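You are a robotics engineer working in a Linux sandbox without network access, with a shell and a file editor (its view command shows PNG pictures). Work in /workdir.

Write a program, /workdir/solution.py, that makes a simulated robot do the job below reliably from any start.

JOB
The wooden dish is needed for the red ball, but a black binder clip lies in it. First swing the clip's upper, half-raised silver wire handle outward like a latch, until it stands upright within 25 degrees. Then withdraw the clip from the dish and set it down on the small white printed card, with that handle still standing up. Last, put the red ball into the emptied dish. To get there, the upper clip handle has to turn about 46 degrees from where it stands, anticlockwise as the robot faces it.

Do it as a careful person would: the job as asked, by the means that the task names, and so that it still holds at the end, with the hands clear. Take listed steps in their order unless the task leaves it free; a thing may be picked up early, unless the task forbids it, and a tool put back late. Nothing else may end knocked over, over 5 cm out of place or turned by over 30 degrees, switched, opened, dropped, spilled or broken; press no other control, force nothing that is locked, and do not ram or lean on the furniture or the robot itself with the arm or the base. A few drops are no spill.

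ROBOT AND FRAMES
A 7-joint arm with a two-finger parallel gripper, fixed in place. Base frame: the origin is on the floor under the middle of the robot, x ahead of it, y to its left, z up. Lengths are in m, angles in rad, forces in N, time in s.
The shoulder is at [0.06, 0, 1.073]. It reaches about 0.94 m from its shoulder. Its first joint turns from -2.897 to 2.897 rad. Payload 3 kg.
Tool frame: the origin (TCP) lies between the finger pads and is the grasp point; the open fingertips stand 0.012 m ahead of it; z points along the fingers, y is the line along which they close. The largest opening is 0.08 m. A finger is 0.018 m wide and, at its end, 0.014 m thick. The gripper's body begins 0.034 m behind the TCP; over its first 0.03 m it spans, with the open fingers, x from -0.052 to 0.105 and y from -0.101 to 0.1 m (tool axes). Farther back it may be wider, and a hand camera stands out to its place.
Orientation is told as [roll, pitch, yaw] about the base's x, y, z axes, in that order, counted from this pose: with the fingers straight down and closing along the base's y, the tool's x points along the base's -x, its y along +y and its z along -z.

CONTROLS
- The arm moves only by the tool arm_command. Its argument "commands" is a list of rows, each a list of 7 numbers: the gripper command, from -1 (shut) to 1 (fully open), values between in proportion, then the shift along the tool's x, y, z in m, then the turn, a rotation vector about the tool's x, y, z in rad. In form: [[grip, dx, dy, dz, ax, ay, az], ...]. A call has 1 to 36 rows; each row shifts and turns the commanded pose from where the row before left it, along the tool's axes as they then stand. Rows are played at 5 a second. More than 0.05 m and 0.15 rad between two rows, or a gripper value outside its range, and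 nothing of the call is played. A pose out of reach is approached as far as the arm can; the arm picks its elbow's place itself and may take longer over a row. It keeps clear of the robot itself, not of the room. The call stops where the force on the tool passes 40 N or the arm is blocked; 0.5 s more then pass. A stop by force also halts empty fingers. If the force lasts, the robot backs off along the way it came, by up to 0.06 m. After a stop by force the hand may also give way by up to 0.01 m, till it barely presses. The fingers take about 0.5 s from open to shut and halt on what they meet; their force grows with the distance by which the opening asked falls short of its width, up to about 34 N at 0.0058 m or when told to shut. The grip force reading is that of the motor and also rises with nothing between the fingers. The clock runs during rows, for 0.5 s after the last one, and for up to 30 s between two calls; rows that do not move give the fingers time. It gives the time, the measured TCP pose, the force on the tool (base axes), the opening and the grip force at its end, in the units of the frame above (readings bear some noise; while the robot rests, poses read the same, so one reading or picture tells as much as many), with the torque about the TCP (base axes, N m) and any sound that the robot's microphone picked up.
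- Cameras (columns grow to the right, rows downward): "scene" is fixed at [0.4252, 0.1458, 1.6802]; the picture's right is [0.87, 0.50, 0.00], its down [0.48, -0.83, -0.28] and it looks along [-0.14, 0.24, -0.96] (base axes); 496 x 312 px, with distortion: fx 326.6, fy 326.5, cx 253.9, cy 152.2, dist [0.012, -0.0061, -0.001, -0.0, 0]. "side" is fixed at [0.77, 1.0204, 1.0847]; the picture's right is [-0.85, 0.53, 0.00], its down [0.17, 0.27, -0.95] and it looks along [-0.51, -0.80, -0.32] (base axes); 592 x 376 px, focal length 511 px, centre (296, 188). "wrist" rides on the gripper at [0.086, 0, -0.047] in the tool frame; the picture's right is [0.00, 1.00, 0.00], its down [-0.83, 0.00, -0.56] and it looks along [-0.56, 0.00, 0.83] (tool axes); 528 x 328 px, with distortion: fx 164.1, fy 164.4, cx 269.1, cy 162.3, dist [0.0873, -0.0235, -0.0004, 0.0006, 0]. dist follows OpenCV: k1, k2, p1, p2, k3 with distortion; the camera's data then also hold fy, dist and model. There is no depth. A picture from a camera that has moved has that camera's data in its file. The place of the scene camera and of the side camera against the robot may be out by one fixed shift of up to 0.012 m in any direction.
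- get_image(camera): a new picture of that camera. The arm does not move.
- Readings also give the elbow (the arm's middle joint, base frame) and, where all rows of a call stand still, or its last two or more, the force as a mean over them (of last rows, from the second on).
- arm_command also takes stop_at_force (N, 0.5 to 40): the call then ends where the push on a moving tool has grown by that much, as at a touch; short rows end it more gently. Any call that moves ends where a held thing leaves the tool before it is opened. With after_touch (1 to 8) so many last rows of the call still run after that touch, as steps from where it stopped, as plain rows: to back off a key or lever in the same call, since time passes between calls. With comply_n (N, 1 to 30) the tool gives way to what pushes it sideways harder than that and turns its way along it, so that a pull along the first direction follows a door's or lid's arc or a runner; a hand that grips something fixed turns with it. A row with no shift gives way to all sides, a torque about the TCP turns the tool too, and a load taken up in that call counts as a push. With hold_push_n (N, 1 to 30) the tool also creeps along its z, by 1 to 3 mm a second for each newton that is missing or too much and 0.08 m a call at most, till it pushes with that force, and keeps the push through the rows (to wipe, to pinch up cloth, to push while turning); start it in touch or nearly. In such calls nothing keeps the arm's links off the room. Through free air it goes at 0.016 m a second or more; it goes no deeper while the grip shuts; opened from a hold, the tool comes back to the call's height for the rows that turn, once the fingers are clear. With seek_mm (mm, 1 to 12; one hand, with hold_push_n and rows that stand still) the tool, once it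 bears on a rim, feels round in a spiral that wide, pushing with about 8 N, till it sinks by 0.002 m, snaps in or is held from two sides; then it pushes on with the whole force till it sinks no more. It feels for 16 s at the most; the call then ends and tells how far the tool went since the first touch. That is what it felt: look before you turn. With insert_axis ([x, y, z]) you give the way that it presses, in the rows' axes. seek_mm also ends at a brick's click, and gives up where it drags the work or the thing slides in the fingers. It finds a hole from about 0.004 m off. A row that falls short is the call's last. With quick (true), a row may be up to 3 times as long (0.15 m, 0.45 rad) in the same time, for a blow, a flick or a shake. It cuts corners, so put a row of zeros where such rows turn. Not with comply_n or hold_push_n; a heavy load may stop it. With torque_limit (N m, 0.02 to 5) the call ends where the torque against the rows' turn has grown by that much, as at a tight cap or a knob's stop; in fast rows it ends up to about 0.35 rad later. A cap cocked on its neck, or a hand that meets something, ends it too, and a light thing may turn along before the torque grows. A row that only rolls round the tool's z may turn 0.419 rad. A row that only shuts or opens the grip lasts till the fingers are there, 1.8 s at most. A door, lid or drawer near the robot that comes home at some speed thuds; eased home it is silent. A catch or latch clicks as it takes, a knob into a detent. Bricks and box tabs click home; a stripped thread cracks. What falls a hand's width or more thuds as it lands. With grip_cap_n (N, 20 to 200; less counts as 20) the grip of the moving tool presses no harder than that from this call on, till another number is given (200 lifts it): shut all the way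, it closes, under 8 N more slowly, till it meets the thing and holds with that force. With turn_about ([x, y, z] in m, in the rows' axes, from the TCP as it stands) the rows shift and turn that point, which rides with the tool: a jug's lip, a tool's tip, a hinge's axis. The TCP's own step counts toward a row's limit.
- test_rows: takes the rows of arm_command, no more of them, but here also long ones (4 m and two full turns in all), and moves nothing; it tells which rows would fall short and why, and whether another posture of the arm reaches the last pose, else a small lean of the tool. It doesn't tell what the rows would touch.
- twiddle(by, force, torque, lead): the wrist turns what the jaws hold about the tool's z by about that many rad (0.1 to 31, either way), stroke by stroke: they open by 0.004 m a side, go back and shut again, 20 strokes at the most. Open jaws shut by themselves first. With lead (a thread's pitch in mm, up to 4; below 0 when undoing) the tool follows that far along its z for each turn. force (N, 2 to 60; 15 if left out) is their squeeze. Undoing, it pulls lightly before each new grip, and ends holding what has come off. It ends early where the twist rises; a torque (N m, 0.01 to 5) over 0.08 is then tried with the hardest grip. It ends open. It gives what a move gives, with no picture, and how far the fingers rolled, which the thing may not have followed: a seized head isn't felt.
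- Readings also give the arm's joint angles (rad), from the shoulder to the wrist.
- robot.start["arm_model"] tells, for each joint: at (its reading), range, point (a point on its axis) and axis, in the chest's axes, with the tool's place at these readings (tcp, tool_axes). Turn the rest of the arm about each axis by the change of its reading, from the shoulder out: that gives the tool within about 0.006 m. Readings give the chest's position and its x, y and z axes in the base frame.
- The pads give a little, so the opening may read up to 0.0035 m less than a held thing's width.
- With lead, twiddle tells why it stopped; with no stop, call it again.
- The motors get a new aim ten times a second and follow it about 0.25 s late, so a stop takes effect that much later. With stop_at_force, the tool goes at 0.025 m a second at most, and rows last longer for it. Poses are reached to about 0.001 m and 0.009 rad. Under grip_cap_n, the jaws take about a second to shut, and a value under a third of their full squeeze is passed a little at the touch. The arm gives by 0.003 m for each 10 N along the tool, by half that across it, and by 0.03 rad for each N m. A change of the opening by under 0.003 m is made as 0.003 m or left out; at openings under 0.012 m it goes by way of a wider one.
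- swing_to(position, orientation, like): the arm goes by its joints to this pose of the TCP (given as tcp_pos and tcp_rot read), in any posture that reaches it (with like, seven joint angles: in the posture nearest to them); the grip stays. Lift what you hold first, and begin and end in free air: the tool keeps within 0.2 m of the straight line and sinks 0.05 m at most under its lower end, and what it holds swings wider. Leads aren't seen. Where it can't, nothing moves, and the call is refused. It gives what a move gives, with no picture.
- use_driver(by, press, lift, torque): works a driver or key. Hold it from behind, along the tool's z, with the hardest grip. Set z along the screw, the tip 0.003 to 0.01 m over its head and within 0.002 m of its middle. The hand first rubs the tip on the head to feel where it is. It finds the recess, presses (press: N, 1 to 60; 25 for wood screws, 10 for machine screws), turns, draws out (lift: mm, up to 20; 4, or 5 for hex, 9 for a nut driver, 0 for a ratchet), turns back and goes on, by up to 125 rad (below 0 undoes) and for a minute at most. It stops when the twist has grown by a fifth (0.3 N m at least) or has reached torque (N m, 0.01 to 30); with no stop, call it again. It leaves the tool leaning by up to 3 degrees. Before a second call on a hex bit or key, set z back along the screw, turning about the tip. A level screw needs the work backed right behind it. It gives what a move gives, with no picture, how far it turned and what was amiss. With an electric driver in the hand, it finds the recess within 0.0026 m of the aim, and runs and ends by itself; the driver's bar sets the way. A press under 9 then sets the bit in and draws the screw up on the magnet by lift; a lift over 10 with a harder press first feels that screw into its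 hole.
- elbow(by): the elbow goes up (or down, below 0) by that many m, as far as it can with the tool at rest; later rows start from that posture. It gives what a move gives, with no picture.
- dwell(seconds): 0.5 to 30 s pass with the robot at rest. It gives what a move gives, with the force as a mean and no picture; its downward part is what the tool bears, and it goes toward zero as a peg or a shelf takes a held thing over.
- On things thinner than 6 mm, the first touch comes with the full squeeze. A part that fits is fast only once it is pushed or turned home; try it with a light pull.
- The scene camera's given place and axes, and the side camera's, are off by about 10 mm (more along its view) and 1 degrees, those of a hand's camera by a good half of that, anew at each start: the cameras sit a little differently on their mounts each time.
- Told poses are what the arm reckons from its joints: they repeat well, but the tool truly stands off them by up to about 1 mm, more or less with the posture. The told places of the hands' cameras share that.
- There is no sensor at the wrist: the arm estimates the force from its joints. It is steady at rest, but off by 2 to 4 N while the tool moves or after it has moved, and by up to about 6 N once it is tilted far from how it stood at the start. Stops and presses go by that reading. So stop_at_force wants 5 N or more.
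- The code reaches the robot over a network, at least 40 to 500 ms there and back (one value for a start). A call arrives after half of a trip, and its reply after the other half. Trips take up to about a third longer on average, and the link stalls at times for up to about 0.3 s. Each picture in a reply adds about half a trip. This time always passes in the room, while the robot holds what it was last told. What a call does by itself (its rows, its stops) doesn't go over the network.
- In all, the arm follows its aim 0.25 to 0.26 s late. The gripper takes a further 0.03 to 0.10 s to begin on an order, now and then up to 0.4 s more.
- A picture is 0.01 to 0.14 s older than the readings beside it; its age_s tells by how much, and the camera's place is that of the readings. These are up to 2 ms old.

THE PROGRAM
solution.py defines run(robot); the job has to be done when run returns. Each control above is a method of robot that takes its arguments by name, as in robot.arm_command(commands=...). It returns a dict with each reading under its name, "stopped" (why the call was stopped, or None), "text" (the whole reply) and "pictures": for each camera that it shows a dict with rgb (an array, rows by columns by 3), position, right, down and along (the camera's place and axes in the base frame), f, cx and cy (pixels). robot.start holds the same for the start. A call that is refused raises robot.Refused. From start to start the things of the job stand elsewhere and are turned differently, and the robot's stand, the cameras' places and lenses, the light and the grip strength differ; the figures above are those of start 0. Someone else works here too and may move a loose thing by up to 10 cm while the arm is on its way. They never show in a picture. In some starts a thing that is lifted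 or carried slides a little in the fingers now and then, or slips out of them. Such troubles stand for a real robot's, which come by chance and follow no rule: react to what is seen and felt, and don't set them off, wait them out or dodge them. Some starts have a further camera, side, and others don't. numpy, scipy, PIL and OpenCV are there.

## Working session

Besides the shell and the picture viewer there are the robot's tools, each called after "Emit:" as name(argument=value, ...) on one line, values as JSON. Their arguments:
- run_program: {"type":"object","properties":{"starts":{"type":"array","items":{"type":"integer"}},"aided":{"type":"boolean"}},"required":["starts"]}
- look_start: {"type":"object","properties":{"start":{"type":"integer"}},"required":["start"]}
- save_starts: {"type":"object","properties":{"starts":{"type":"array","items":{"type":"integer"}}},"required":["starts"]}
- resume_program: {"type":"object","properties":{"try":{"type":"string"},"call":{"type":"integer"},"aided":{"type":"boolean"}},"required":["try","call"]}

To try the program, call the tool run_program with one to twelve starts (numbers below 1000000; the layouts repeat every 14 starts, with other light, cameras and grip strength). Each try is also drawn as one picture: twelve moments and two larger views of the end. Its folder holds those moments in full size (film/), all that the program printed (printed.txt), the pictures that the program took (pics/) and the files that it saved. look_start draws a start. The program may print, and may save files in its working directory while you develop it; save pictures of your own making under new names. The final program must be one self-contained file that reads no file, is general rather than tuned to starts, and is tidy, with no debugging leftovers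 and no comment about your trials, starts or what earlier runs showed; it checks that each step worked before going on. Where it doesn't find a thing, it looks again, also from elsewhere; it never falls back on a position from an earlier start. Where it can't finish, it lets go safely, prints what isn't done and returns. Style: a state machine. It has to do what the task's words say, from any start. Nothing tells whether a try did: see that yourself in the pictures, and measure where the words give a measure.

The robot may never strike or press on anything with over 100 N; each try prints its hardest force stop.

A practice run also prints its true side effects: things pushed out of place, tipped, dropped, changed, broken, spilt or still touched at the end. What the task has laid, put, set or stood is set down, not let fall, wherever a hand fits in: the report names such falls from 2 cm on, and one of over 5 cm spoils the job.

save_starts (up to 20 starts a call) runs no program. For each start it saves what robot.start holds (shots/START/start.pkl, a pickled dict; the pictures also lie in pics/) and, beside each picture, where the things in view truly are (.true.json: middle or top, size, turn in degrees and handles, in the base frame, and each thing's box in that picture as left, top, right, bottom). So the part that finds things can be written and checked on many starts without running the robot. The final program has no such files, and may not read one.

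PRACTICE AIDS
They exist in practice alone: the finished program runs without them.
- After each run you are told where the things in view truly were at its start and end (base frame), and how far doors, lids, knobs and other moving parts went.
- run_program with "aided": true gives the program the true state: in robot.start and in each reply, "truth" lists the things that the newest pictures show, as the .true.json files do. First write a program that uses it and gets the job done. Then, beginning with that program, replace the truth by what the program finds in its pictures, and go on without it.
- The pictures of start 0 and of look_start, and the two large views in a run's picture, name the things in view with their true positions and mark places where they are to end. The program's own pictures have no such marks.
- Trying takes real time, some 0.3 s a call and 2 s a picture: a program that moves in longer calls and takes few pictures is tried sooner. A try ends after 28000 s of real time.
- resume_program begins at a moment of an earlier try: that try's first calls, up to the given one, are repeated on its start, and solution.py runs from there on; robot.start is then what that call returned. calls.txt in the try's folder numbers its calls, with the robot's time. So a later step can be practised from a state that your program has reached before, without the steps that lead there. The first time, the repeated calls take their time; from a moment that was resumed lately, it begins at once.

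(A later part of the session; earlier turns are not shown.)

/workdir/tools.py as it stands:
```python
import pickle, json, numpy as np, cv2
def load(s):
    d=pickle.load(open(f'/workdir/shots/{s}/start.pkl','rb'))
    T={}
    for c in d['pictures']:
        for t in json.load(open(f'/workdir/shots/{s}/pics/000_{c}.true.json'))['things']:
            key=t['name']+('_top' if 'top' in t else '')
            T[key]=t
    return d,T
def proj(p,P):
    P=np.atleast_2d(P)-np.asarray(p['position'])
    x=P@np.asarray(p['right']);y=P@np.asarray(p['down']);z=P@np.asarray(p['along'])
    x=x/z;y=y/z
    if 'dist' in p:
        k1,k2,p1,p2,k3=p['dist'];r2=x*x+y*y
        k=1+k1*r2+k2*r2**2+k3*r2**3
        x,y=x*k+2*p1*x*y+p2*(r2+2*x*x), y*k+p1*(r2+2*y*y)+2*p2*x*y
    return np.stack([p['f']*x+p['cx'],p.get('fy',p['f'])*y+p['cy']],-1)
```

View /workdir/pics/z.png

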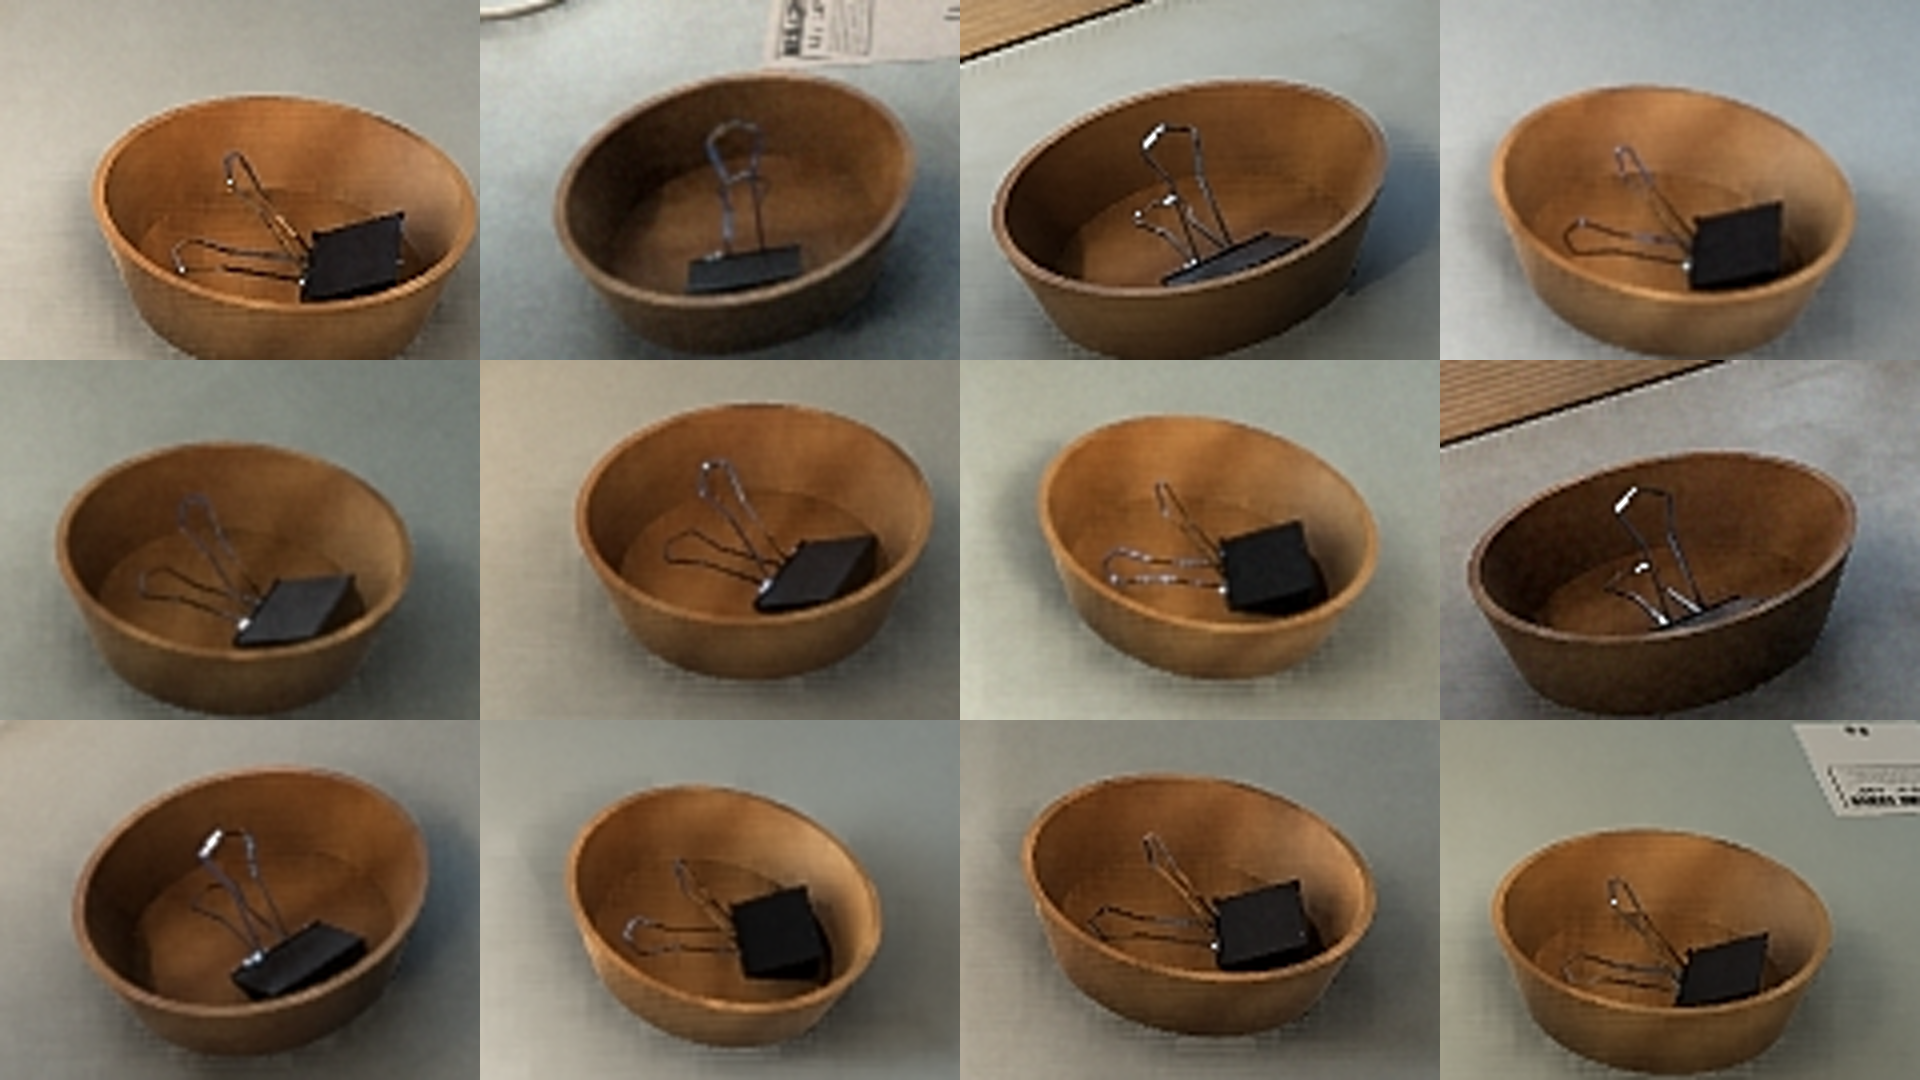

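```bash
cd /workdir; cat > lib_head.py <<'EOF'
import numpy as np, pickle, os
from scipy.spatial.transform import Rotation as Rot
R0=np.diag([-1.,1.,-1.])
def rot_of(rpy): return Rot.from_euler('xyz',rpy).as_matrix()@R0
def Rtool(yaw,pitch=0.,roll=0.):
    return Rot.from_euler('z',yaw).as_matrix()@Rot.from_euler('y',pitch).as_matrix()@Rot.from_euler('x',roll).as_matrix()@R0
class Arm:
    def __init__(s,robot):
        s.r=robot; s.last=robot.start; s.grip=robot.start['finger_gap']/0.04-1 if robot.start['grasp_force']<5 else -1
        s.grip=float(np.clip(s.grip,-1,1)); s.n=0; s.truth={}
        s.note(robot.start)
    def note(s,o):
        if 'tcp_pos' in o: s.last=o
        t=o.get('truth')
        if t:
            if isinstance(t,dict): t=t.get('things',t)
            for x in t: s.truth[x['name']+('_top' if 'top' in x else '')]=x
    @property
    def p(s): return np.array(s.last['tcp_pos'])
    @property
    def R(s): return rot_of(s.last['tcp_rot'])
    def path(s,poses,grip=None,step=0.045,astep=0.14,hold=0,**kw):
        if grip is not None: s.grip=grip
        p,R=s.p,s.R; rows=[]
        for q,Q in poses:
            q=np.asarray(q,float)
            rv=Rot.from_matrix(R.T@Q).as_rotvec()
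            n=max(1,int(np.ceil(max(np.linalg.norm(q-p)/step,np.linalg.norm(rv)/astep))))
            d=(q-p)/n
            for i in range(n):
                rows.append([s.grip,*(R.T@d),*(rv/n)])
                R=R@Rot.from_rotvec(rv/n).as_matrix()
            p=q
        rows+=[[s.grip,0,0,0,0,0,0]]*hold
        for i in range(0,len(rows),36):
            o=s.r.arm_command(commands=[[float(x) for x in r] for r in rows[i:i+36]],**kw); s.note(o)
            if o['stopped']: print('STOP',o['stopped']); break
        return o
    def go(s,p,R=None,**kw): return s.path([(p,s.R if R is None else R)],**kw)
    def gap(s,g,**kw):
        s.grip=float(np.clip(g/0.04-1,-1,1))
        o=s.r.arm_command(commands=[[s.grip,0,0,0,0,0,0]],**kw); s.note(o); return o
    def pic(s,cam,name=None):
        o=s.r.get_image(camera=cam); s.note(o)
        if name: pickle.dump((o['pictures'][cam],{k:v for k,v in s.last.items() if k not in('pictures',)},dict(s.truth)),open(name+'.pkl','wb'))
        return o
    def say(s,tag):
        l=s.last; T=s.truth
        print(tag,'t',l['time'],'p',l['tcp_pos'],'rot',l['tcp_rot'],'F',l['wrist_force'],'gap',l['finger_gap'],l['grasp_force'],'q',l['joint angles'])
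        for k in ['upper clip handle','lower clip handle','binder clip','wooden dish_top']:
            if k in T: print('     ',k,{a:b for a,b in T[k].items() if a in('centre','top','pivot','now','yaw','tilt','handles','foot_top_z')})
EOF
cat > exp.py <<'EOF'
def run(robot):
    print(os.getcwd())
    a=Arm(robot); T=a.truth
    print(type(robot.start['truth']))
    h=T['upper clip handle']; piv=np.array(h['pivot']); D=np.array(T['wooden dish_top']['top'])
    u=np.array([1,-1,0])/2**.5
    yaw0=-np.pi/4
    o=a.go(D+[0,0,0.2],Rtool(0.)); print(o.keys(), list(o.get('pictures',{}))); print(o['text'])
    for i,(yw,z) in enumerate([(0,0.12),(-45,0.06),(45,0.06),(135,0.06)]):
        a.go(D+[0,0,z],Rtool(np.radians(yw)))
        o=a.pic('wrist',f'v{i}'); a.say(f'view{i}')
    print(o['text'])
    def pose(ang,tilt,r=0.031):
        return piv+r*(np.cos(ang)*u+np.sin(ang)*np.array([0,0,1])), Rtool(np.radians(135),tilt)
    a0=np.radians(50); t0=np.radians(-25)
    p,R=pose(a0,t0); print('tool z',R[:,2])
    a.go(p-0.04*R[:,2],R,grip=-0.25)
    a.go(p,R,step=0.01); a.pic('wrist','g0'); a.pic('side'); a.say('at')
    a.gap(0,grip_cap_n=20); a.pic('wrist','g1'); a.pic('side'); a.say('shut')
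    for k in range(1,4):
        a.path([pose(a0+d,t0+d) for d in np.radians(np.linspace((k-1)*15,k*15,5)[1:])])
        a.pic('wrist'); a.pic('side'); a.say(f'turn{k}')
    a.gap(0.03); a.pic('wrist','g2'); a.pic('side'); a.say('open')
    a.go(a.p+[0,0,0.05],Rtool(np.radians(135))); a.pic('wrist','g3'); a.pic('side'); a.say('up')
    p,R=pose(np.radians(95),0)
    a.go(p,R,step=0.01); a.gap(0); a.say('shut')
    a.go(p+[0,0,0.04],R,step=0.01); a.pic('wrist','g4'); a.pic('side'); a.say('lift')
    robot.dwell(seconds=3); a.pic('wrist'); a.pic('side'); a.say('wait')
    a.go(p,R,step=0.01); a.gap(0.03); a.go(p+[0,0,0.06],R);  a.pic('wrist'); a.pic('side'); a.say('end')
EOF
cat lib_head.py exp.py > solution.py
```

```text
(no output)
```

Emit:
run_program(starts=[0], aided=true)

```text
start 0: the program ran to its end; ended at 35 s after 44 calls; force stops 0; side effects: none; picture: runs/002_start0/film.png
truly, at the start (base frame, m): upper clip handle middle [0.462, 0.627, 0.771], turned to 44.3 degrees (shut 0.0, open 145.0); binder clip middle [0.445, 0.644, 0.76], turned -135.0 degrees; white card middle [0.24, 0.412, 0.75], turned -149.0 degrees; red ball middle [0.652, 0.205, 0.773], turned -135.0 degrees; wooden dish top [0.46, 0.629, 0.754], turned -135.0 degrees
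truly, at the end (base frame, m): upper clip handle middle [0.453, 0.636, 0.775], turned to 88.8 degrees (shut 0.0, open 145.0); binder clip middle [0.445, 0.643, 0.76], turned -134.0 degrees; white card middle [0.24, 0.412, 0.75], turned -149.0 degrees; red ball middle [0.652, 0.205, 0.773], turned -135.0 degrees; wooden dish top [0.46, 0.629, 0.754], turned -135.0 degrees; binder clip jaw middle [0.446, 0.643, 0.761], turned to -0.0 degrees (shut 0.0, open 28.0); wooden dish middle [0.46, 0.629, 0.765], turned -135.0 degrees; lower clip handle middle [0.468, 0.622, 0.755], turned to 0.0 degrees (shut 0.0, open 176.0); cardboard chute middle [0.424, 0.345, 0.792], turned -135.0 degrees; white power cable middle [0.735, 0.509, 0.753]; cardboard sheet middle [0.57, 0.311, 0.751], turned -137.0 degrees; duct tape roll middle [0.522, 0.264, 0.777], turned -135.0 degrees; lamp shade middle [0.722, 0.686, 1.127], turned to -0.0 degrees (shut 0.0, open -35.0); three-pin coupler middle [0.76, 0.386, 0.751], turned -95.0 degrees; marker pen middle [0.856, 0.629, 0.759], turned -65.0 degrees; three-pin plug middle [0.759, 0.375, 0.751], turned -5.0 degrees
truly, parts that move: upper clip handle turns from 0 (shut) to 145 (open) degrees: 44.3 at the start, 44.3 to 88.9 on the way, 88.8 at the end; binder clip jaw turns from 0 (shut) to 28 (open) degrees: -0 at the start, -0 to -0 on the way, -0 at the end; lower clip handle turns from 0 (shut) to 176 (open) degrees: 0 at the start, 0 to 0.1 on the way, 0 at the end; lamp shade turns from 0 (shut) to -35 (open) degrees: -0 at the start, -0 to -0 on the way, -0 at the end
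621, 0.755], 'pivot': [0.454, 0.634, 0.755], 'now': 0.0}
      binder clip {'centre': [0.445, 0.643, 0.76], 'yaw': -135.0, 'tilt': 0, 'foot_top_z': [0.754, 0.767]}
      wooden dish_top {'top': [0.46, 0.629, 0.754], 'yaw': -135.0}
shut t 26.1 p [0.4518, 0.6369, 0.7883] rot [-0.003, -0.005, 2.351] F [1.3, 0.7, 0.7] gap 0.0161 19.5 q [0.688, 1.072, 0.483, 1.243, -0.522, 0.944, -1.094]
      upper clip handle {'centre': [0.453, 0.636, 0.775], 'handles': [[0.451, 0.637, 0.794]], 'pivot': [0.454, 0.635, 0.757], 'now': 88.5}
      lower clip handle {'centre': [0.467, 0.622, 0.755], 'pivot': [0.454, 0.635, 0.755], 'now': 0.0}
      binder clip {'centre': [0.445, 0.643, 0.761], 'yaw': -135.0, 'tilt': 0, 'foot_top_z': [0.754, 0.767]}
      wooden dish_top {'top': [0.46, 0.629, 0.754], 'yaw': -135.0}
lift t 27.5 p [0.4523, 0.6381, 0.8279] rot [0.002, 0.0, 2.358] F [0.7, 0.2, 0.7] gap 0.0161 19.6 q [0.679, 1.009, 0.503, 1.251, -0.503, 1.005, -1.108]
      upper clip handle {'centre': [0.453, 0.637, 0.815], 'handles': [[0.452, 0.639, 0.834]], 'pivot': [0.455, 0.636, 0.796], 'now': 88.5}
      lower clip handle {'centre': [0.468, 0.623, 0.794], 'pivot': [0.455, 0.635, 0.794], 'now': 0.0}
      binder clip {'centre': [0.446, 0.644, 0.8], 'yaw': -134.0, 'tilt': 1, 'foot_top_z': [0.793, 0.807]}
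      wooden dish_top {'top': [0.46, 0.629, 0.754], 'yaw': -135.0}
wait t 27.5 p [0.4523, 0.6381, 0.8279] rot [0.002, 0.0, 2.358] F [0.7, 0.2, 0.7] gap 0.0161 19.6 q [0.679, 1.009, 0.503, 1.251, -0.503, 1.005, -1.108]
      upper clip handle {'centre': [0.453, 0.637, 0.815], 'handles': [[0.452, 0.639, 0.834]], 'pivot': [0.455, 0.636, 0.796], 'now': 88.3}
      lower clip handle {'centre': [0.468, 0.623, 0.794], 'pivot': [0.455, 0.636, 0.794], 'now': 0.1}
      binder clip {'centre': [0.446, 0.644, 0.8], 'yaw': -134.0, 'tilt': 1, 'foot_top_z': [0.793, 0.807]}
      wooden dish_top {'top': [0.46, 0.629, 0.754], 'yaw': -135.0}
end t 34.8 p [0.4516, 0.6359, 0.8477] rot [-0.002, -0.001, 2.351] F [0.9, 1.2, 0.3] gap 0.0301 0.0 q [0.668, 0.965, 0.508, 1.279, -0.489, 1.018, -1.103]
      upper clip handle {'centre': [0.453, 0.636, 0.775], 'handles': [[0.451, 0.637, 0.794]], 'pivot': [0.454, 0.634, 0.757], 'now': 88.8}
      lower clip handle {'centre': [0.468, 0.622, 0.755], 'pivot': [0.454, 0.634, 0.755], 'now': 0.0}
      binder clip {'centre': [0.445, 0.643, 0.76], 'yaw': -134.0, 'tilt': 0, 'foot_top_z': [0.754, 0.767]}
      wooden dish_top {'top': [0.46, 0.629, 0.754], 'yaw': -135.0}
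```

```bash
cd /workdir; ls runs/002_start0 runs/002_start0/*/ | head -90; grep -v "^      \(lower\|wooden\)" runs/002_start0/printed.txt | cut -c1-260 | head -70; cat runs/002_start0/calls.txt | cut -c1-150 | head -12
```

```text
runs/002_start0:
calls.txt
film
film.png
g0.pkl
g1.pkl
g2.pkl
g3.pkl
g4.pkl
pics
printed.txt
solution.py
v0.pkl
v1.pkl
v2.pkl
v3.pkl

runs/002_start0/film/:
00_0s.png
01_6s.png
02_6s.png
03_12s.png
04_12s.png
05_18s.png
06_18s.png
07_23s.png
08_23s.png
09_31s.png
10_31s.png
11_35s.png

runs/002_start0/pics/:
000_scene.json
000_scene.png
000_side.json
000_side.png
000_wrist.json
000_wrist.png
003_wrist.json
003_wrist.png
006_wrist.json
006_wrist.png
008_wrist.json
008_wrist.png
011_wrist.json
011_wrist.png
014_wrist.json
014_wrist.png
015_side.json
015_side.png
017_wrist.json
017_wrist.png
018_side.json
018_side.png
021_wrist.json
021_wrist.png
022_side.json
022_side.png
024_wrist.json
024_wrist.png
025_side.json
025_side.png
027_wrist.json
027_wrist.png
028_side.json
028_side.png
030_wrist.json
030_wrist.png
031_side.json
031_side.png
034_wrist.json
034_wrist.png
035_side.json
035_side.png
039_wrist.json
039_wrist.png
040_side.json
040_side.png
043_wrist.json
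043_wrist.png
044_side.json
044_side.png
048_wrist.json
048_wrist.png
049_side.json
049_side.png
/workdir/runs/002_start0
<class 'list'>
dict_keys(['stopped', 'text', 'time', 'tcp_pos', 'tcp_rot', 'wrist_force', 'ft_torque', 'finger_gap', 'grasp_force', 'joint angles', 'elbow', "joints allow a turn about the tool's z of", 'chest position', 'chest axes', 'truth', 'pictures']) []
time: 2.8
tcp_pos: [0.4598, 0.6285, 0.9541]
tcp_rot: [-0.002, 0.004, 0.002]
wrist_force: [1.0, 2.2, 0.9]
ft_torque: [-0.22, 0.07, 0.1]
finger_gap: 0.08
grasp_force: 0.0
joint angles: [0.876, 0.754, 0.185, 1.262, -0.138, 1.141, 1.068]
elbow: [0.2249, 0.221, 1.2479]
joints allow a turn about the tool's z of: [1.047, -5.061]
chest position: [0.0001, 0.0, 1.073]
chest axes: [[1.0, -0.0001, 0.0001], [0.0001, 1.0, 0.0], [-0.0001, 0.0, 1.0]]
view0 t 3.7 p [0.4604, 0.6296, 0.8751] rot [0.0, -0.002, 0.0] F [1.3, -0.4, 1.4] gap 0.08 0.0 q [0.883, 0.852, 0.171, 1.3, -0.154, 1.002, 1.079]
      upper clip handle {'centre': [0.462, 0.627, 0.771], 'handles': [[0.471, 0.618, 0.786]], 'pivot': [0.454, 0.635, 0.757], 'now': 44.3}
      binder clip {'centre': [0.445, 0.644, 0.76], 'yaw': -135.0, 'tilt': 0, 'foot_top_z': [0.754, 0.767]}
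view1 t 5.5 p [0.4602, 0.6288, 0.8137] rot [0.005, -0.002, -0.791] F [0.5, 1.4, 1.3] gap 0.08 0.0 q [0.99, 0.939, 0.021, 1.3, -0.024, 0.899, 1.808]
      upper clip handle {'centre': [0.462, 0.627, 0.771], 'handles': [[0.471, 0.618, 0.786]], 'pivot': [0.454, 0.635, 0.757], 'now': 44.3}
      binder clip {'centre': [0.445, 0.644, 0.76], 'yaw': -135.0, 'tilt': 0, 'foot_top_z': [0.754, 0.767]}
view2 t 8.6 p [0.4599, 0.6289, 0.8129] rot [0.002, 0.0, 0.792] F [0.7, 1.9, 0.4] gap 0.08 0.1 q [0.796, 0.969, 0.293, 1.288, -0.3, 0.927, 0.356]
      upper clip handle {'centre': [0.462, 0.627, 0.771], 'handles': [[0.471, 0.618, 0.786]], 'pivot': [0.454, 0.635, 0.757], 'now': 44.3}
      binder clip {'centre': [0.445, 0.644, 0.76], 'yaw': -135.0, 'tilt': 0, 'foot_top_z': [0.754, 0.767]}
view3 t 11.6 p [0.4591, 0.6286, 0.8141] rot [0.0, 0.003, 2.356] F [-0.1, 0.9, 0.8] gap 0.08 0.1 q [0.639, 1.028, 0.532, 1.272, -0.553, 0.986, -1.093]
      upper clip handle {'centre': [0.462, 0.627, 0.771], 'handles': [[0.471, 0.618, 0.786]], 'pivot': [0.454, 0.635, 0.757], 'now': 44.3}
      binder clip {'centre': [0.445, 0.644, 0.76], 'yaw': -135.0, 'tilt': 0, 'foot_top_z': [0.754, 0.767]}
taken
tool z [-0.29883624  0.29883624 -0.90630779]
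at t 14.7 p [0.4671, 0.6208, 0.7812] rot [0.004, -0.435, 2.354] F [0.7, 1.5, 0.4] gap 0.0298 0.0 q [0.382, 1.175, 0.744, 1.34, -0.337, 0.803, -1.381]
      upper clip handle {'centre': [0.462, 0.627, 0.771], 'handles': [[0.471, 0.618, 0.786]], 'pivot': [0.454, 0.635, 0.757], 'now': 44.3}
      binder clip {'centre': [0.445, 0.644, 0.76], 'yaw': -135.0, 'tilt': 0, 'foot_top_z': [0.754, 0.767]}
shut t 16.0 p [0.4677, 0.6208, 0.781] rot [0.0, -0.442, 2.358] F [0.8, 1.2, 0.5] gap 0.0161 19.7 q [0.379, 1.178, 0.747, 1.34, -0.333, 0.803, -1.388]
      upper clip handle {'centre': [0.462, 0.627, 0.772], 'handles': [[0.47, 0.618, 0.787]], 'pivot': [0.454, 0.635, 0.757], 'now': 44.3}
      binder clip {'centre': [0.445, 0.644, 0.761], 'yaw': -135.0, 'tilt': 0, 'foot_top_z': [0.754, 0.767]}
turn1 t 17.5 p [0.4637, 0.6253, 0.7857] rot [0.003, -0.173, 2.346] F [-0.6, 0.0, -0.7] gap 0.0161 19.9 q [0.548, 1.091, 0.588, 1.304, -0.456, 0.869, -1.197]
      upper clip handle {'centre': [0.459, 0.63, 0.774], 'handles': [[0.464, 0.624, 0.792]], 'pivot': [0.454, 0.635, 0.757], 'now': 58.2}
      binder clip {'centre': [0.445, 0.644, 0.761], 'yaw': -135.0, 'tilt': 0, 'foot_top_z': [0.754, 0.768]}
turn2 t 19.0 p [0.4574, 0.6325, 0.7877] rot [-0.002, 0.089, 2.358] F [1.6, 2.2, 3.0] gap 0.0161 19.4 q [0.726, 1.075, 0.45, 1.211, -0.581, 0.998, -1.059]
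      upper clip handle {'centre': [0.455, 0.634, 0.775], 'handles': [[0.458, 0.631, 0.794]], 'pivot': [0.453, 0.636, 0.757], 'now': 73.4}
      binder clip {'centre': [0.445, 0.644, 0.76], 'yaw': -135.0, 'tilt': 0, 'foot_top_z': [0.754, 0.767]}
turn3 t 20.5 p [0.4524, 0.6358, 0.7881] rot [-0.004, 0.349, 2.356] F [-0.1, 1.7, 1.4] gap 0.0161 19.9 q [0.895, 1.117, 0.328, 1.072, -0.691, 1.18, -0.96]
      upper clip handle {'centre': [0.453, 0.636, 0.775], 'handles': [[0.451, 0.637, 0.794]], 'pivot': [0.454, 0.634, 0.757], 'now': 88.3}
      binder clip {'centre': [0.445, 0.643, 0.76], 'yaw': -135.0, 'tilt': 0, 'foot_top_z': [0.754, 0.767]}
open t 21.6 p [0.452, 0.6361, 0.788] rot [-0.004, 0.349, 2.356] F [-0.1, 1.9, 0.5] gap 0.0301 0.0 q [0.895, 1.119, 0.328, 1.072, -0.691, 1.178, -0.96]
      upper clip handle {'centre': [0.452, 0.636, 0.775], 'handles': [[0.451, 0.637, 0.794]], 'pivot': [0.454, 0.634, 0.757], 'now': 88.4}
      binder clip {'centre': [0.445, 0.643, 0.76], 'yaw': -135.0, 'tilt': 0, 'foot_top_z': [0.754, 0.767]}
up t 23.1 p [0.4519, 0.6358, 0.8373] rot [0.004, 0.003, 2.362] F [-0.1, 1.0, 0.3] gap 0.0301 0.1 q [0.67, 0.988, 0.511, 1.267, -0.504, 1.018, -1.108]
      upper clip handle {'centre': [0.452, 0.636, 0.775], 'handles': [[0.451, 0.637, 0.794]], 'pivot': [0.454, 0.634, 0.757], 'now': 88.4}
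      binder clip {'centre': [0.445, 0.643, 0.76], 'yaw': -135.0, 'tilt': 0, 'foot_top_z': [0.754, 0.767]}
shut t 26.1 p [0.4518, 0.6369, 0.7883] rot [-0.003, -0.005, 2.351] F [1.3, 0.7, 0.7] gap 0.0161 19.5 q [0.688, 1.072, 0.483, 1.243, -0.522, 0.944, -1.094]
      upper clip handle {'centre': [0.453, 0.636, 0.775], 'handles': [[0.451, 0.637, 0.794]], 'pivot': [0.454, 0.635, 0.757], 'now': 88.5}
      binder clip {'centre': [0.445, 0.643, 0.761], 'yaw': -135.0, 'tilt': 0, 'foot_top_z': [0.754, 0.767]}
lift t 27.5 p [0.4523, 0.6381, 0.8279] rot [0.002, 0.0, 2.358] F [0.7, 0.2, 0.7] gap 0.0161 19.6 q [0.679, 1.009, 0.503, 1.251, -0.503, 1.005, -1.108]
      upper clip handle {'centre': [0.453, 0.637, 0.815], 'handles': [[0.452, 0.639, 0.834]], 'pivot': [0.455, 0.636, 0.796], 'now': 88.5}
      binder clip {'centre': [0.446, 0.644, 0.8], 'yaw': -134.0, 'tilt': 1, 'foot_top_z': [0.793, 0.807]}
wait t 27.5 p [0.4523, 0.6381, 0.8279] rot [0.002, 0.0, 2.358] F [0.7, 0.2, 0.7] gap 0.0161 19.6 q [0.679, 1.009, 0.503, 1.251, -0.503, 1.005, -1.108]
      upper clip handle {'centre': [0.453, 0.637, 0.815], 'handles': [[0.452, 0.639, 0.834]], 'pivot': [0.455, 0.636, 0.796], 'now': 88.3}
      binder clip {'centre': [0.446, 0.644, 0.8], 'yaw': -134.0, 'tilt': 1, 'foot_top_z': [0.793, 0.807]}
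end t 34.8 p [0.4516, 0.6359, 0.8477] rot [-0.002, -0.001, 2.351] F [0.9, 1.2, 0.3] gap 0.0301 0.0 q [0.668, 0.965, 0.508, 1.279, -0.489, 1.018, -1.103]
      upper clip handle {'centre': [0.453, 0.636, 0.775], 'handles': [[0.451, 0.637, 0.794]], 'pivot': [0.454, 0.634, 0.757], 'now': 88.8}
      binder clip {'centre': [0.445, 0.643, 0.76], 'yaw': -134.0, 'tilt': 0, 'foot_top_z': [0.754, 0.767]}
1 2.8 s arm_command
2 3.7 s arm_command
3 3.7 s get_image
4 5.5 s arm_command
5 5.6 s get_image
6 8.6 s arm_command
7 8.6 s get_image
8 11.6 s arm_command
9 11.6 s get_image
10 13.2 s arm_command
11 14.7 s arm_command
12 14.8 s get_image
```

View /workdir/runs/002_start0/film.png

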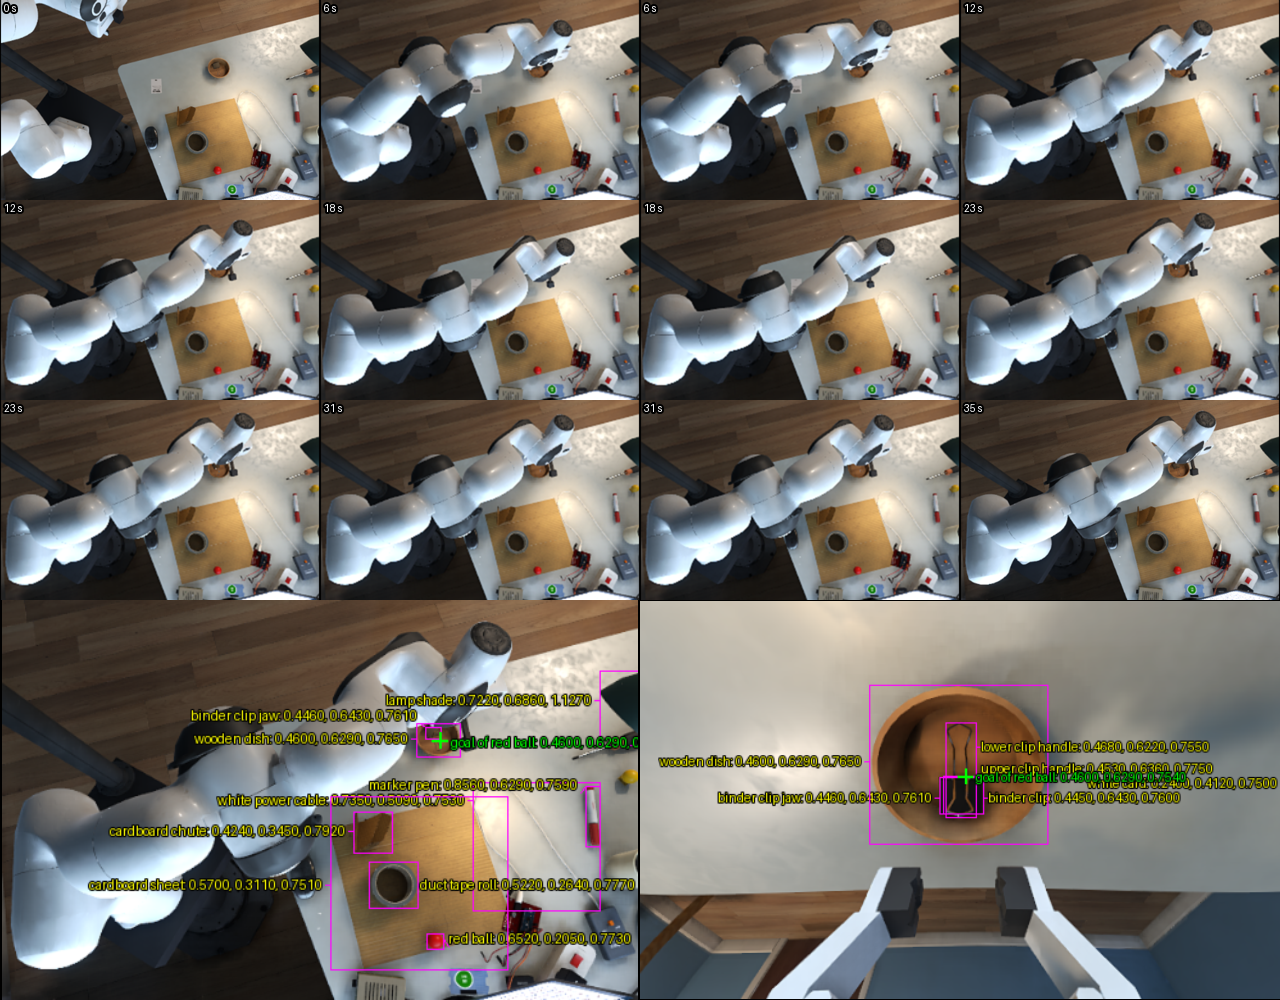

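```bash
cd /workdir; python3 -c "
import cv2,numpy as np
ims=[cv2.imread(f'runs/002_start0/pics/{n:03d}_wrist.png') for n in [3,6,8,11,14,17,27,34,39]]
cv2.imwrite('pics/z.png',cv2.resize(np.vstack([np.hstack(ims[i*3:i*3+3]) for i in range(3)]),None,fx=1.25,fy=1.25,interpolation=cv2.INTER_CUBIC))
"
```

```text
(no output)
```

View /workdir/pics/z.png

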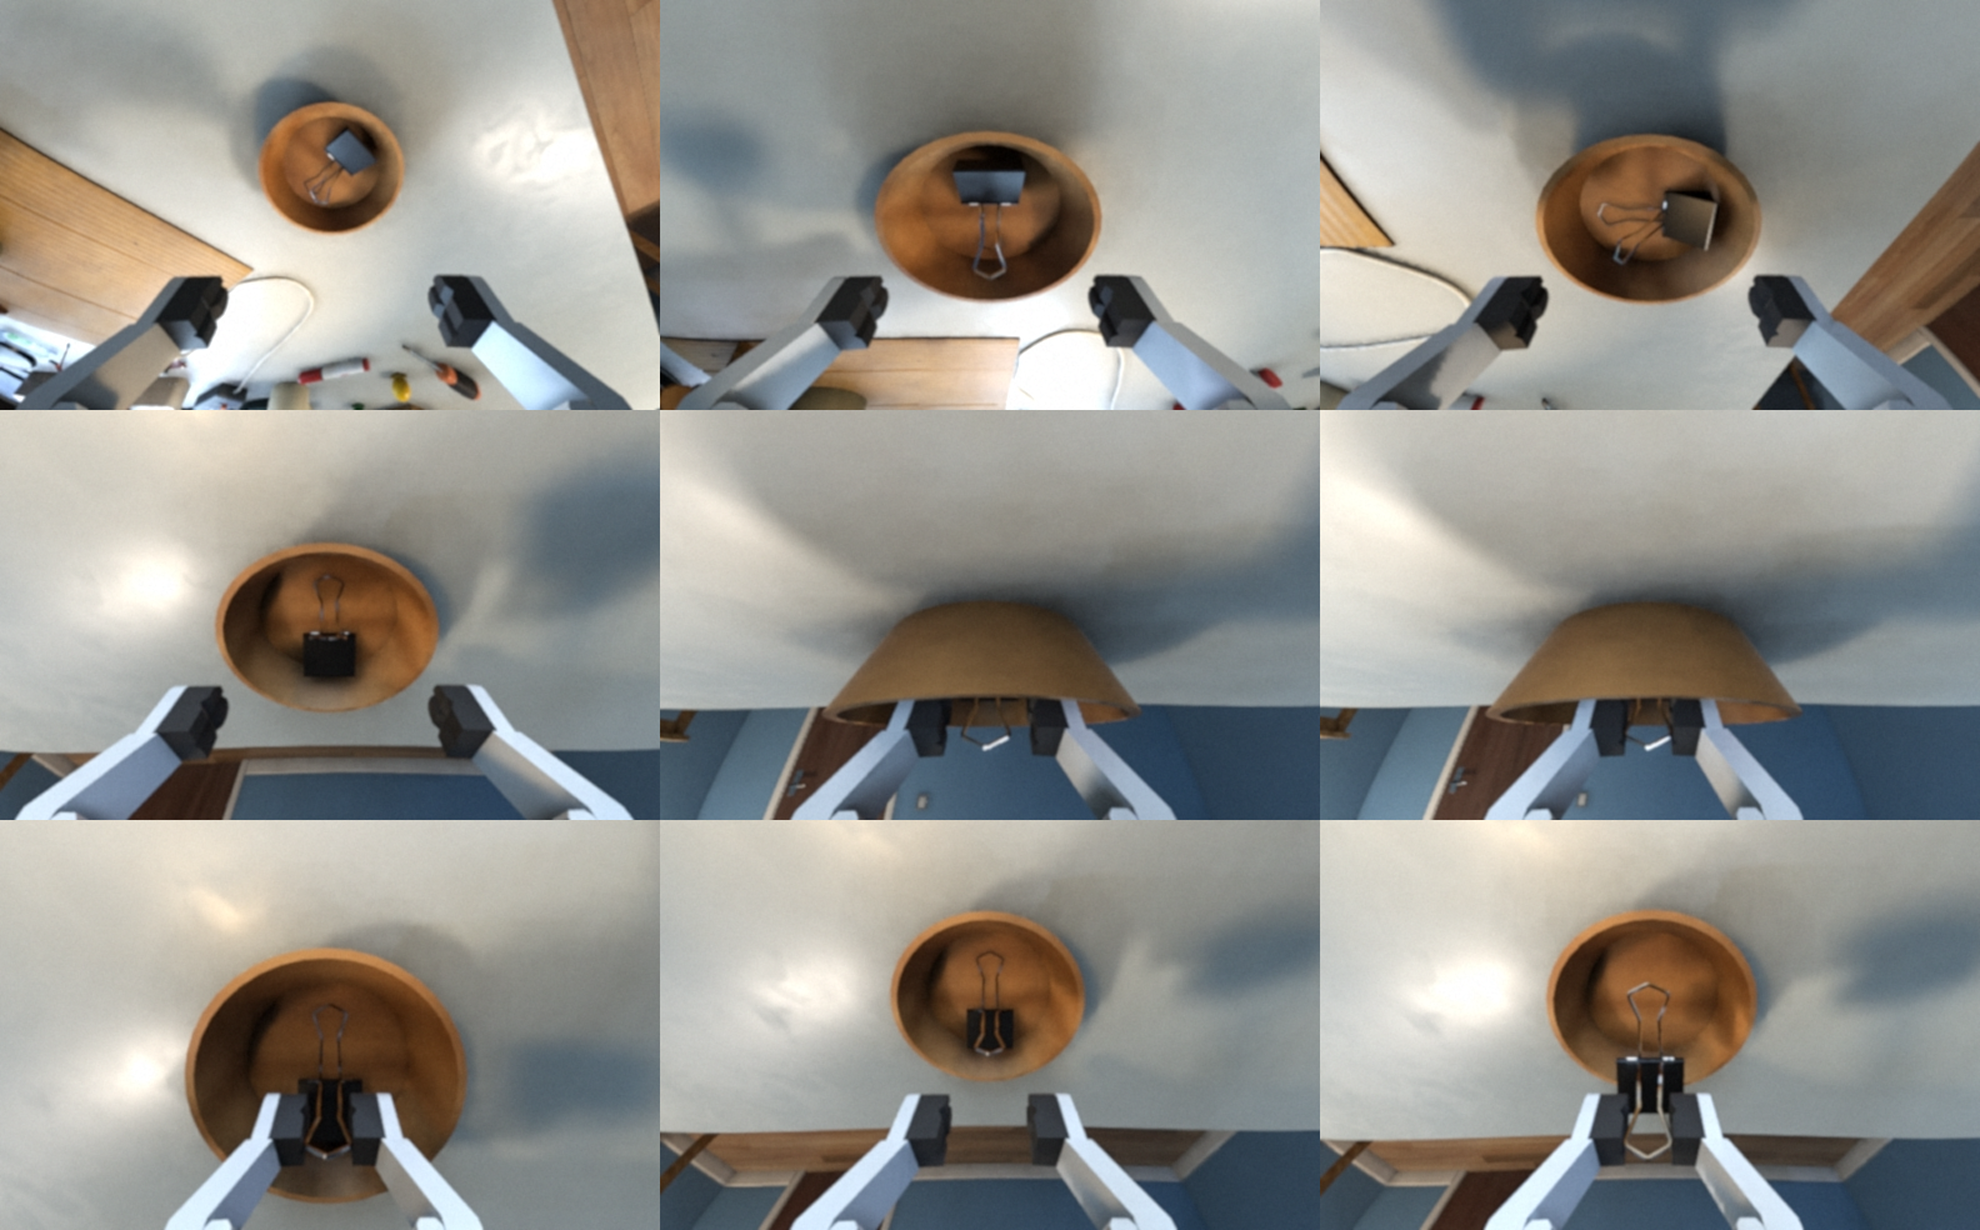

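```bash
cd /workdir; python3 -c "
from tools import *
from lib_head import *
ims=[]
for s in range(14):
    d,T=load(s); p=d['pictures']['wrist']; R=rot_of(d['tcp_rot'])
    print(s,np.round(R.T@(p['position']-d['tcp_pos']),4),np.round(R.T@p['along'],4),np.round(R.T@p['right'],4),p['f'],p['fy'],p['cx'],p['cy'],p['dist'],d['finger_gap'])
    im=p['rgb'][190:328,70:470,::-1].copy()
    im=cv2.resize(im,None,fx=1.6,fy=1.6,interpolation=cv2.INTER_CUBIC)
    for sy in(-1,1):
        for sx in (-1,1):
            for z in (0.012,-0.008):
                u,v=proj(p,d['tcp_pos']+R@np.array([sx*0.009,sy*0.04,z]))[0]
                cv2.circle(im,(int((u-70+.5)*1.6),int((v-190+.5)*1.6)),2,(0,0,255),-1)
    ims.append(im)
ims.append(ims[0]*0)
cv2.imwrite('pics/z.png',np.vstack([np.hstack(ims[i*3:i*3+3]) for i in range(5)]))
"
```

```text
0 [ 0.0848  0.0005 -0.0476] [-0.5631  0.0013  0.8264] [ 3.0e-04  1.0e+00 -1.4e-03] 164.1 164.4 269.1 162.3 [ 0.0873 -0.0235 -0.0004  0.0006  0.    ] 0.08
1 [ 0.0859  0.0012 -0.0477] [-5.623e-01  2.000e-04  8.270e-01] [-3.e-04  1.e+00 -5.e-04] 164.1 164.4 269.1 162.3 [ 0.0873 -0.0235 -0.0004  0.0006  0.    ] 0.0801
2 [ 0.0848  0.0005 -0.0478] [-0.5611 -0.0026  0.8277] [-0.0024  1.      0.0015] 164.1 164.4 269.1 162.3 [ 0.0873 -0.0235 -0.0004  0.0006  0.    ] 0.08
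3 [ 0.0863 -0.0011 -0.0478] [-5.625e-01 -2.000e-04  8.268e-01] [3.e-04 1.e+00 4.e-04] 164.1 164.4 269.1 162.3 [ 0.0873 -0.0235 -0.0004  0.0006  0.    ] 0.08
4 [ 0.0867  0.0006 -0.0477] [-0.5629 -0.0015  0.8265] [-5.0e-04  1.0e+00  1.5e-03] 164.1 164.4 269.1 162.3 [ 0.0873 -0.0235 -0.0004  0.0006  0.    ] 0.0799
5 [ 0.0872 -0.0007 -0.0477] [-0.5613  0.      0.8277] [8.e-04 1.e+00 7.e-04] 164.1 164.4 269.1 162.3 [ 0.0873 -0.0235 -0.0004  0.0006  0.    ] 0.0799
6 [ 0.0864 -0.001  -0.0477] [-0.5608 -0.0009  0.8279] [3.0e-04 1.0e+00 1.3e-03] 164.1 164.4 269.1 162.3 [ 0.0873 -0.0235 -0.0004  0.0006  0.    ] 0.0801
7 [ 0.0864  0.0007 -0.0476] [-0.5626 -0.001   0.8267] [-9.e-04  1.e+00  7.e-04] 164.1 164.4 269.1 162.3 [ 0.0873 -0.0235 -0.0004  0.0006  0.    ] 0.0799
8 [ 0.0852 -0.001  -0.0477] [-5.616e-01  2.000e-04  8.274e-01] [ 1.e-04  1.e+00 -1.e-04] 164.1 164.4 269.1 162.3 [ 0.0873 -0.0235 -0.0004  0.0006  0.    ] 0.08
9 [ 0.0847 -0.0002 -0.0478] [-0.5608 -0.0009  0.8279] [4.0e-04 1.0e+00 1.2e-03] 164.1 164.4 269.1 162.3 [ 0.0873 -0.0235 -0.0004  0.0006  0.    ] 0.08
10 [ 0.0847 -0.     -0.0479] [-0.5633 -0.001   0.8263] [-0.      1.      0.0012] 164.1 164.4 269.1 162.3 [ 0.0873 -0.0235 -0.0004  0.0006  0.    ] 0.0799
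11 [ 0.0861  0.0004 -0.048 ] [-5.631e-01  2.000e-04  8.264e-01] [-0.0013  1.     -0.0011] 164.1 164.4 269.1 162.3 [ 0.0873 -0.0235 -0.0004  0.0006  0.    ] 0.08
12 [ 0.087  -0.0002 -0.0478] [-0.5623 -0.0009  0.827 ] [-2.e-04  1.e+00  9.e-04] 164.1 164.4 269.1 162.3 [ 0.0873 -0.0235 -0.0004  0.0006  0.    ] 0.0801
13 [ 0.0866  0.     -0.0477] [-0.5615 -0.0015  0.8275] [-0.0012  1.      0.0011] 164.1 164.4 269.1 162.3 [ 0.0873 -0.0235 -0.0004  0.0006  0.    ] 0.08
```

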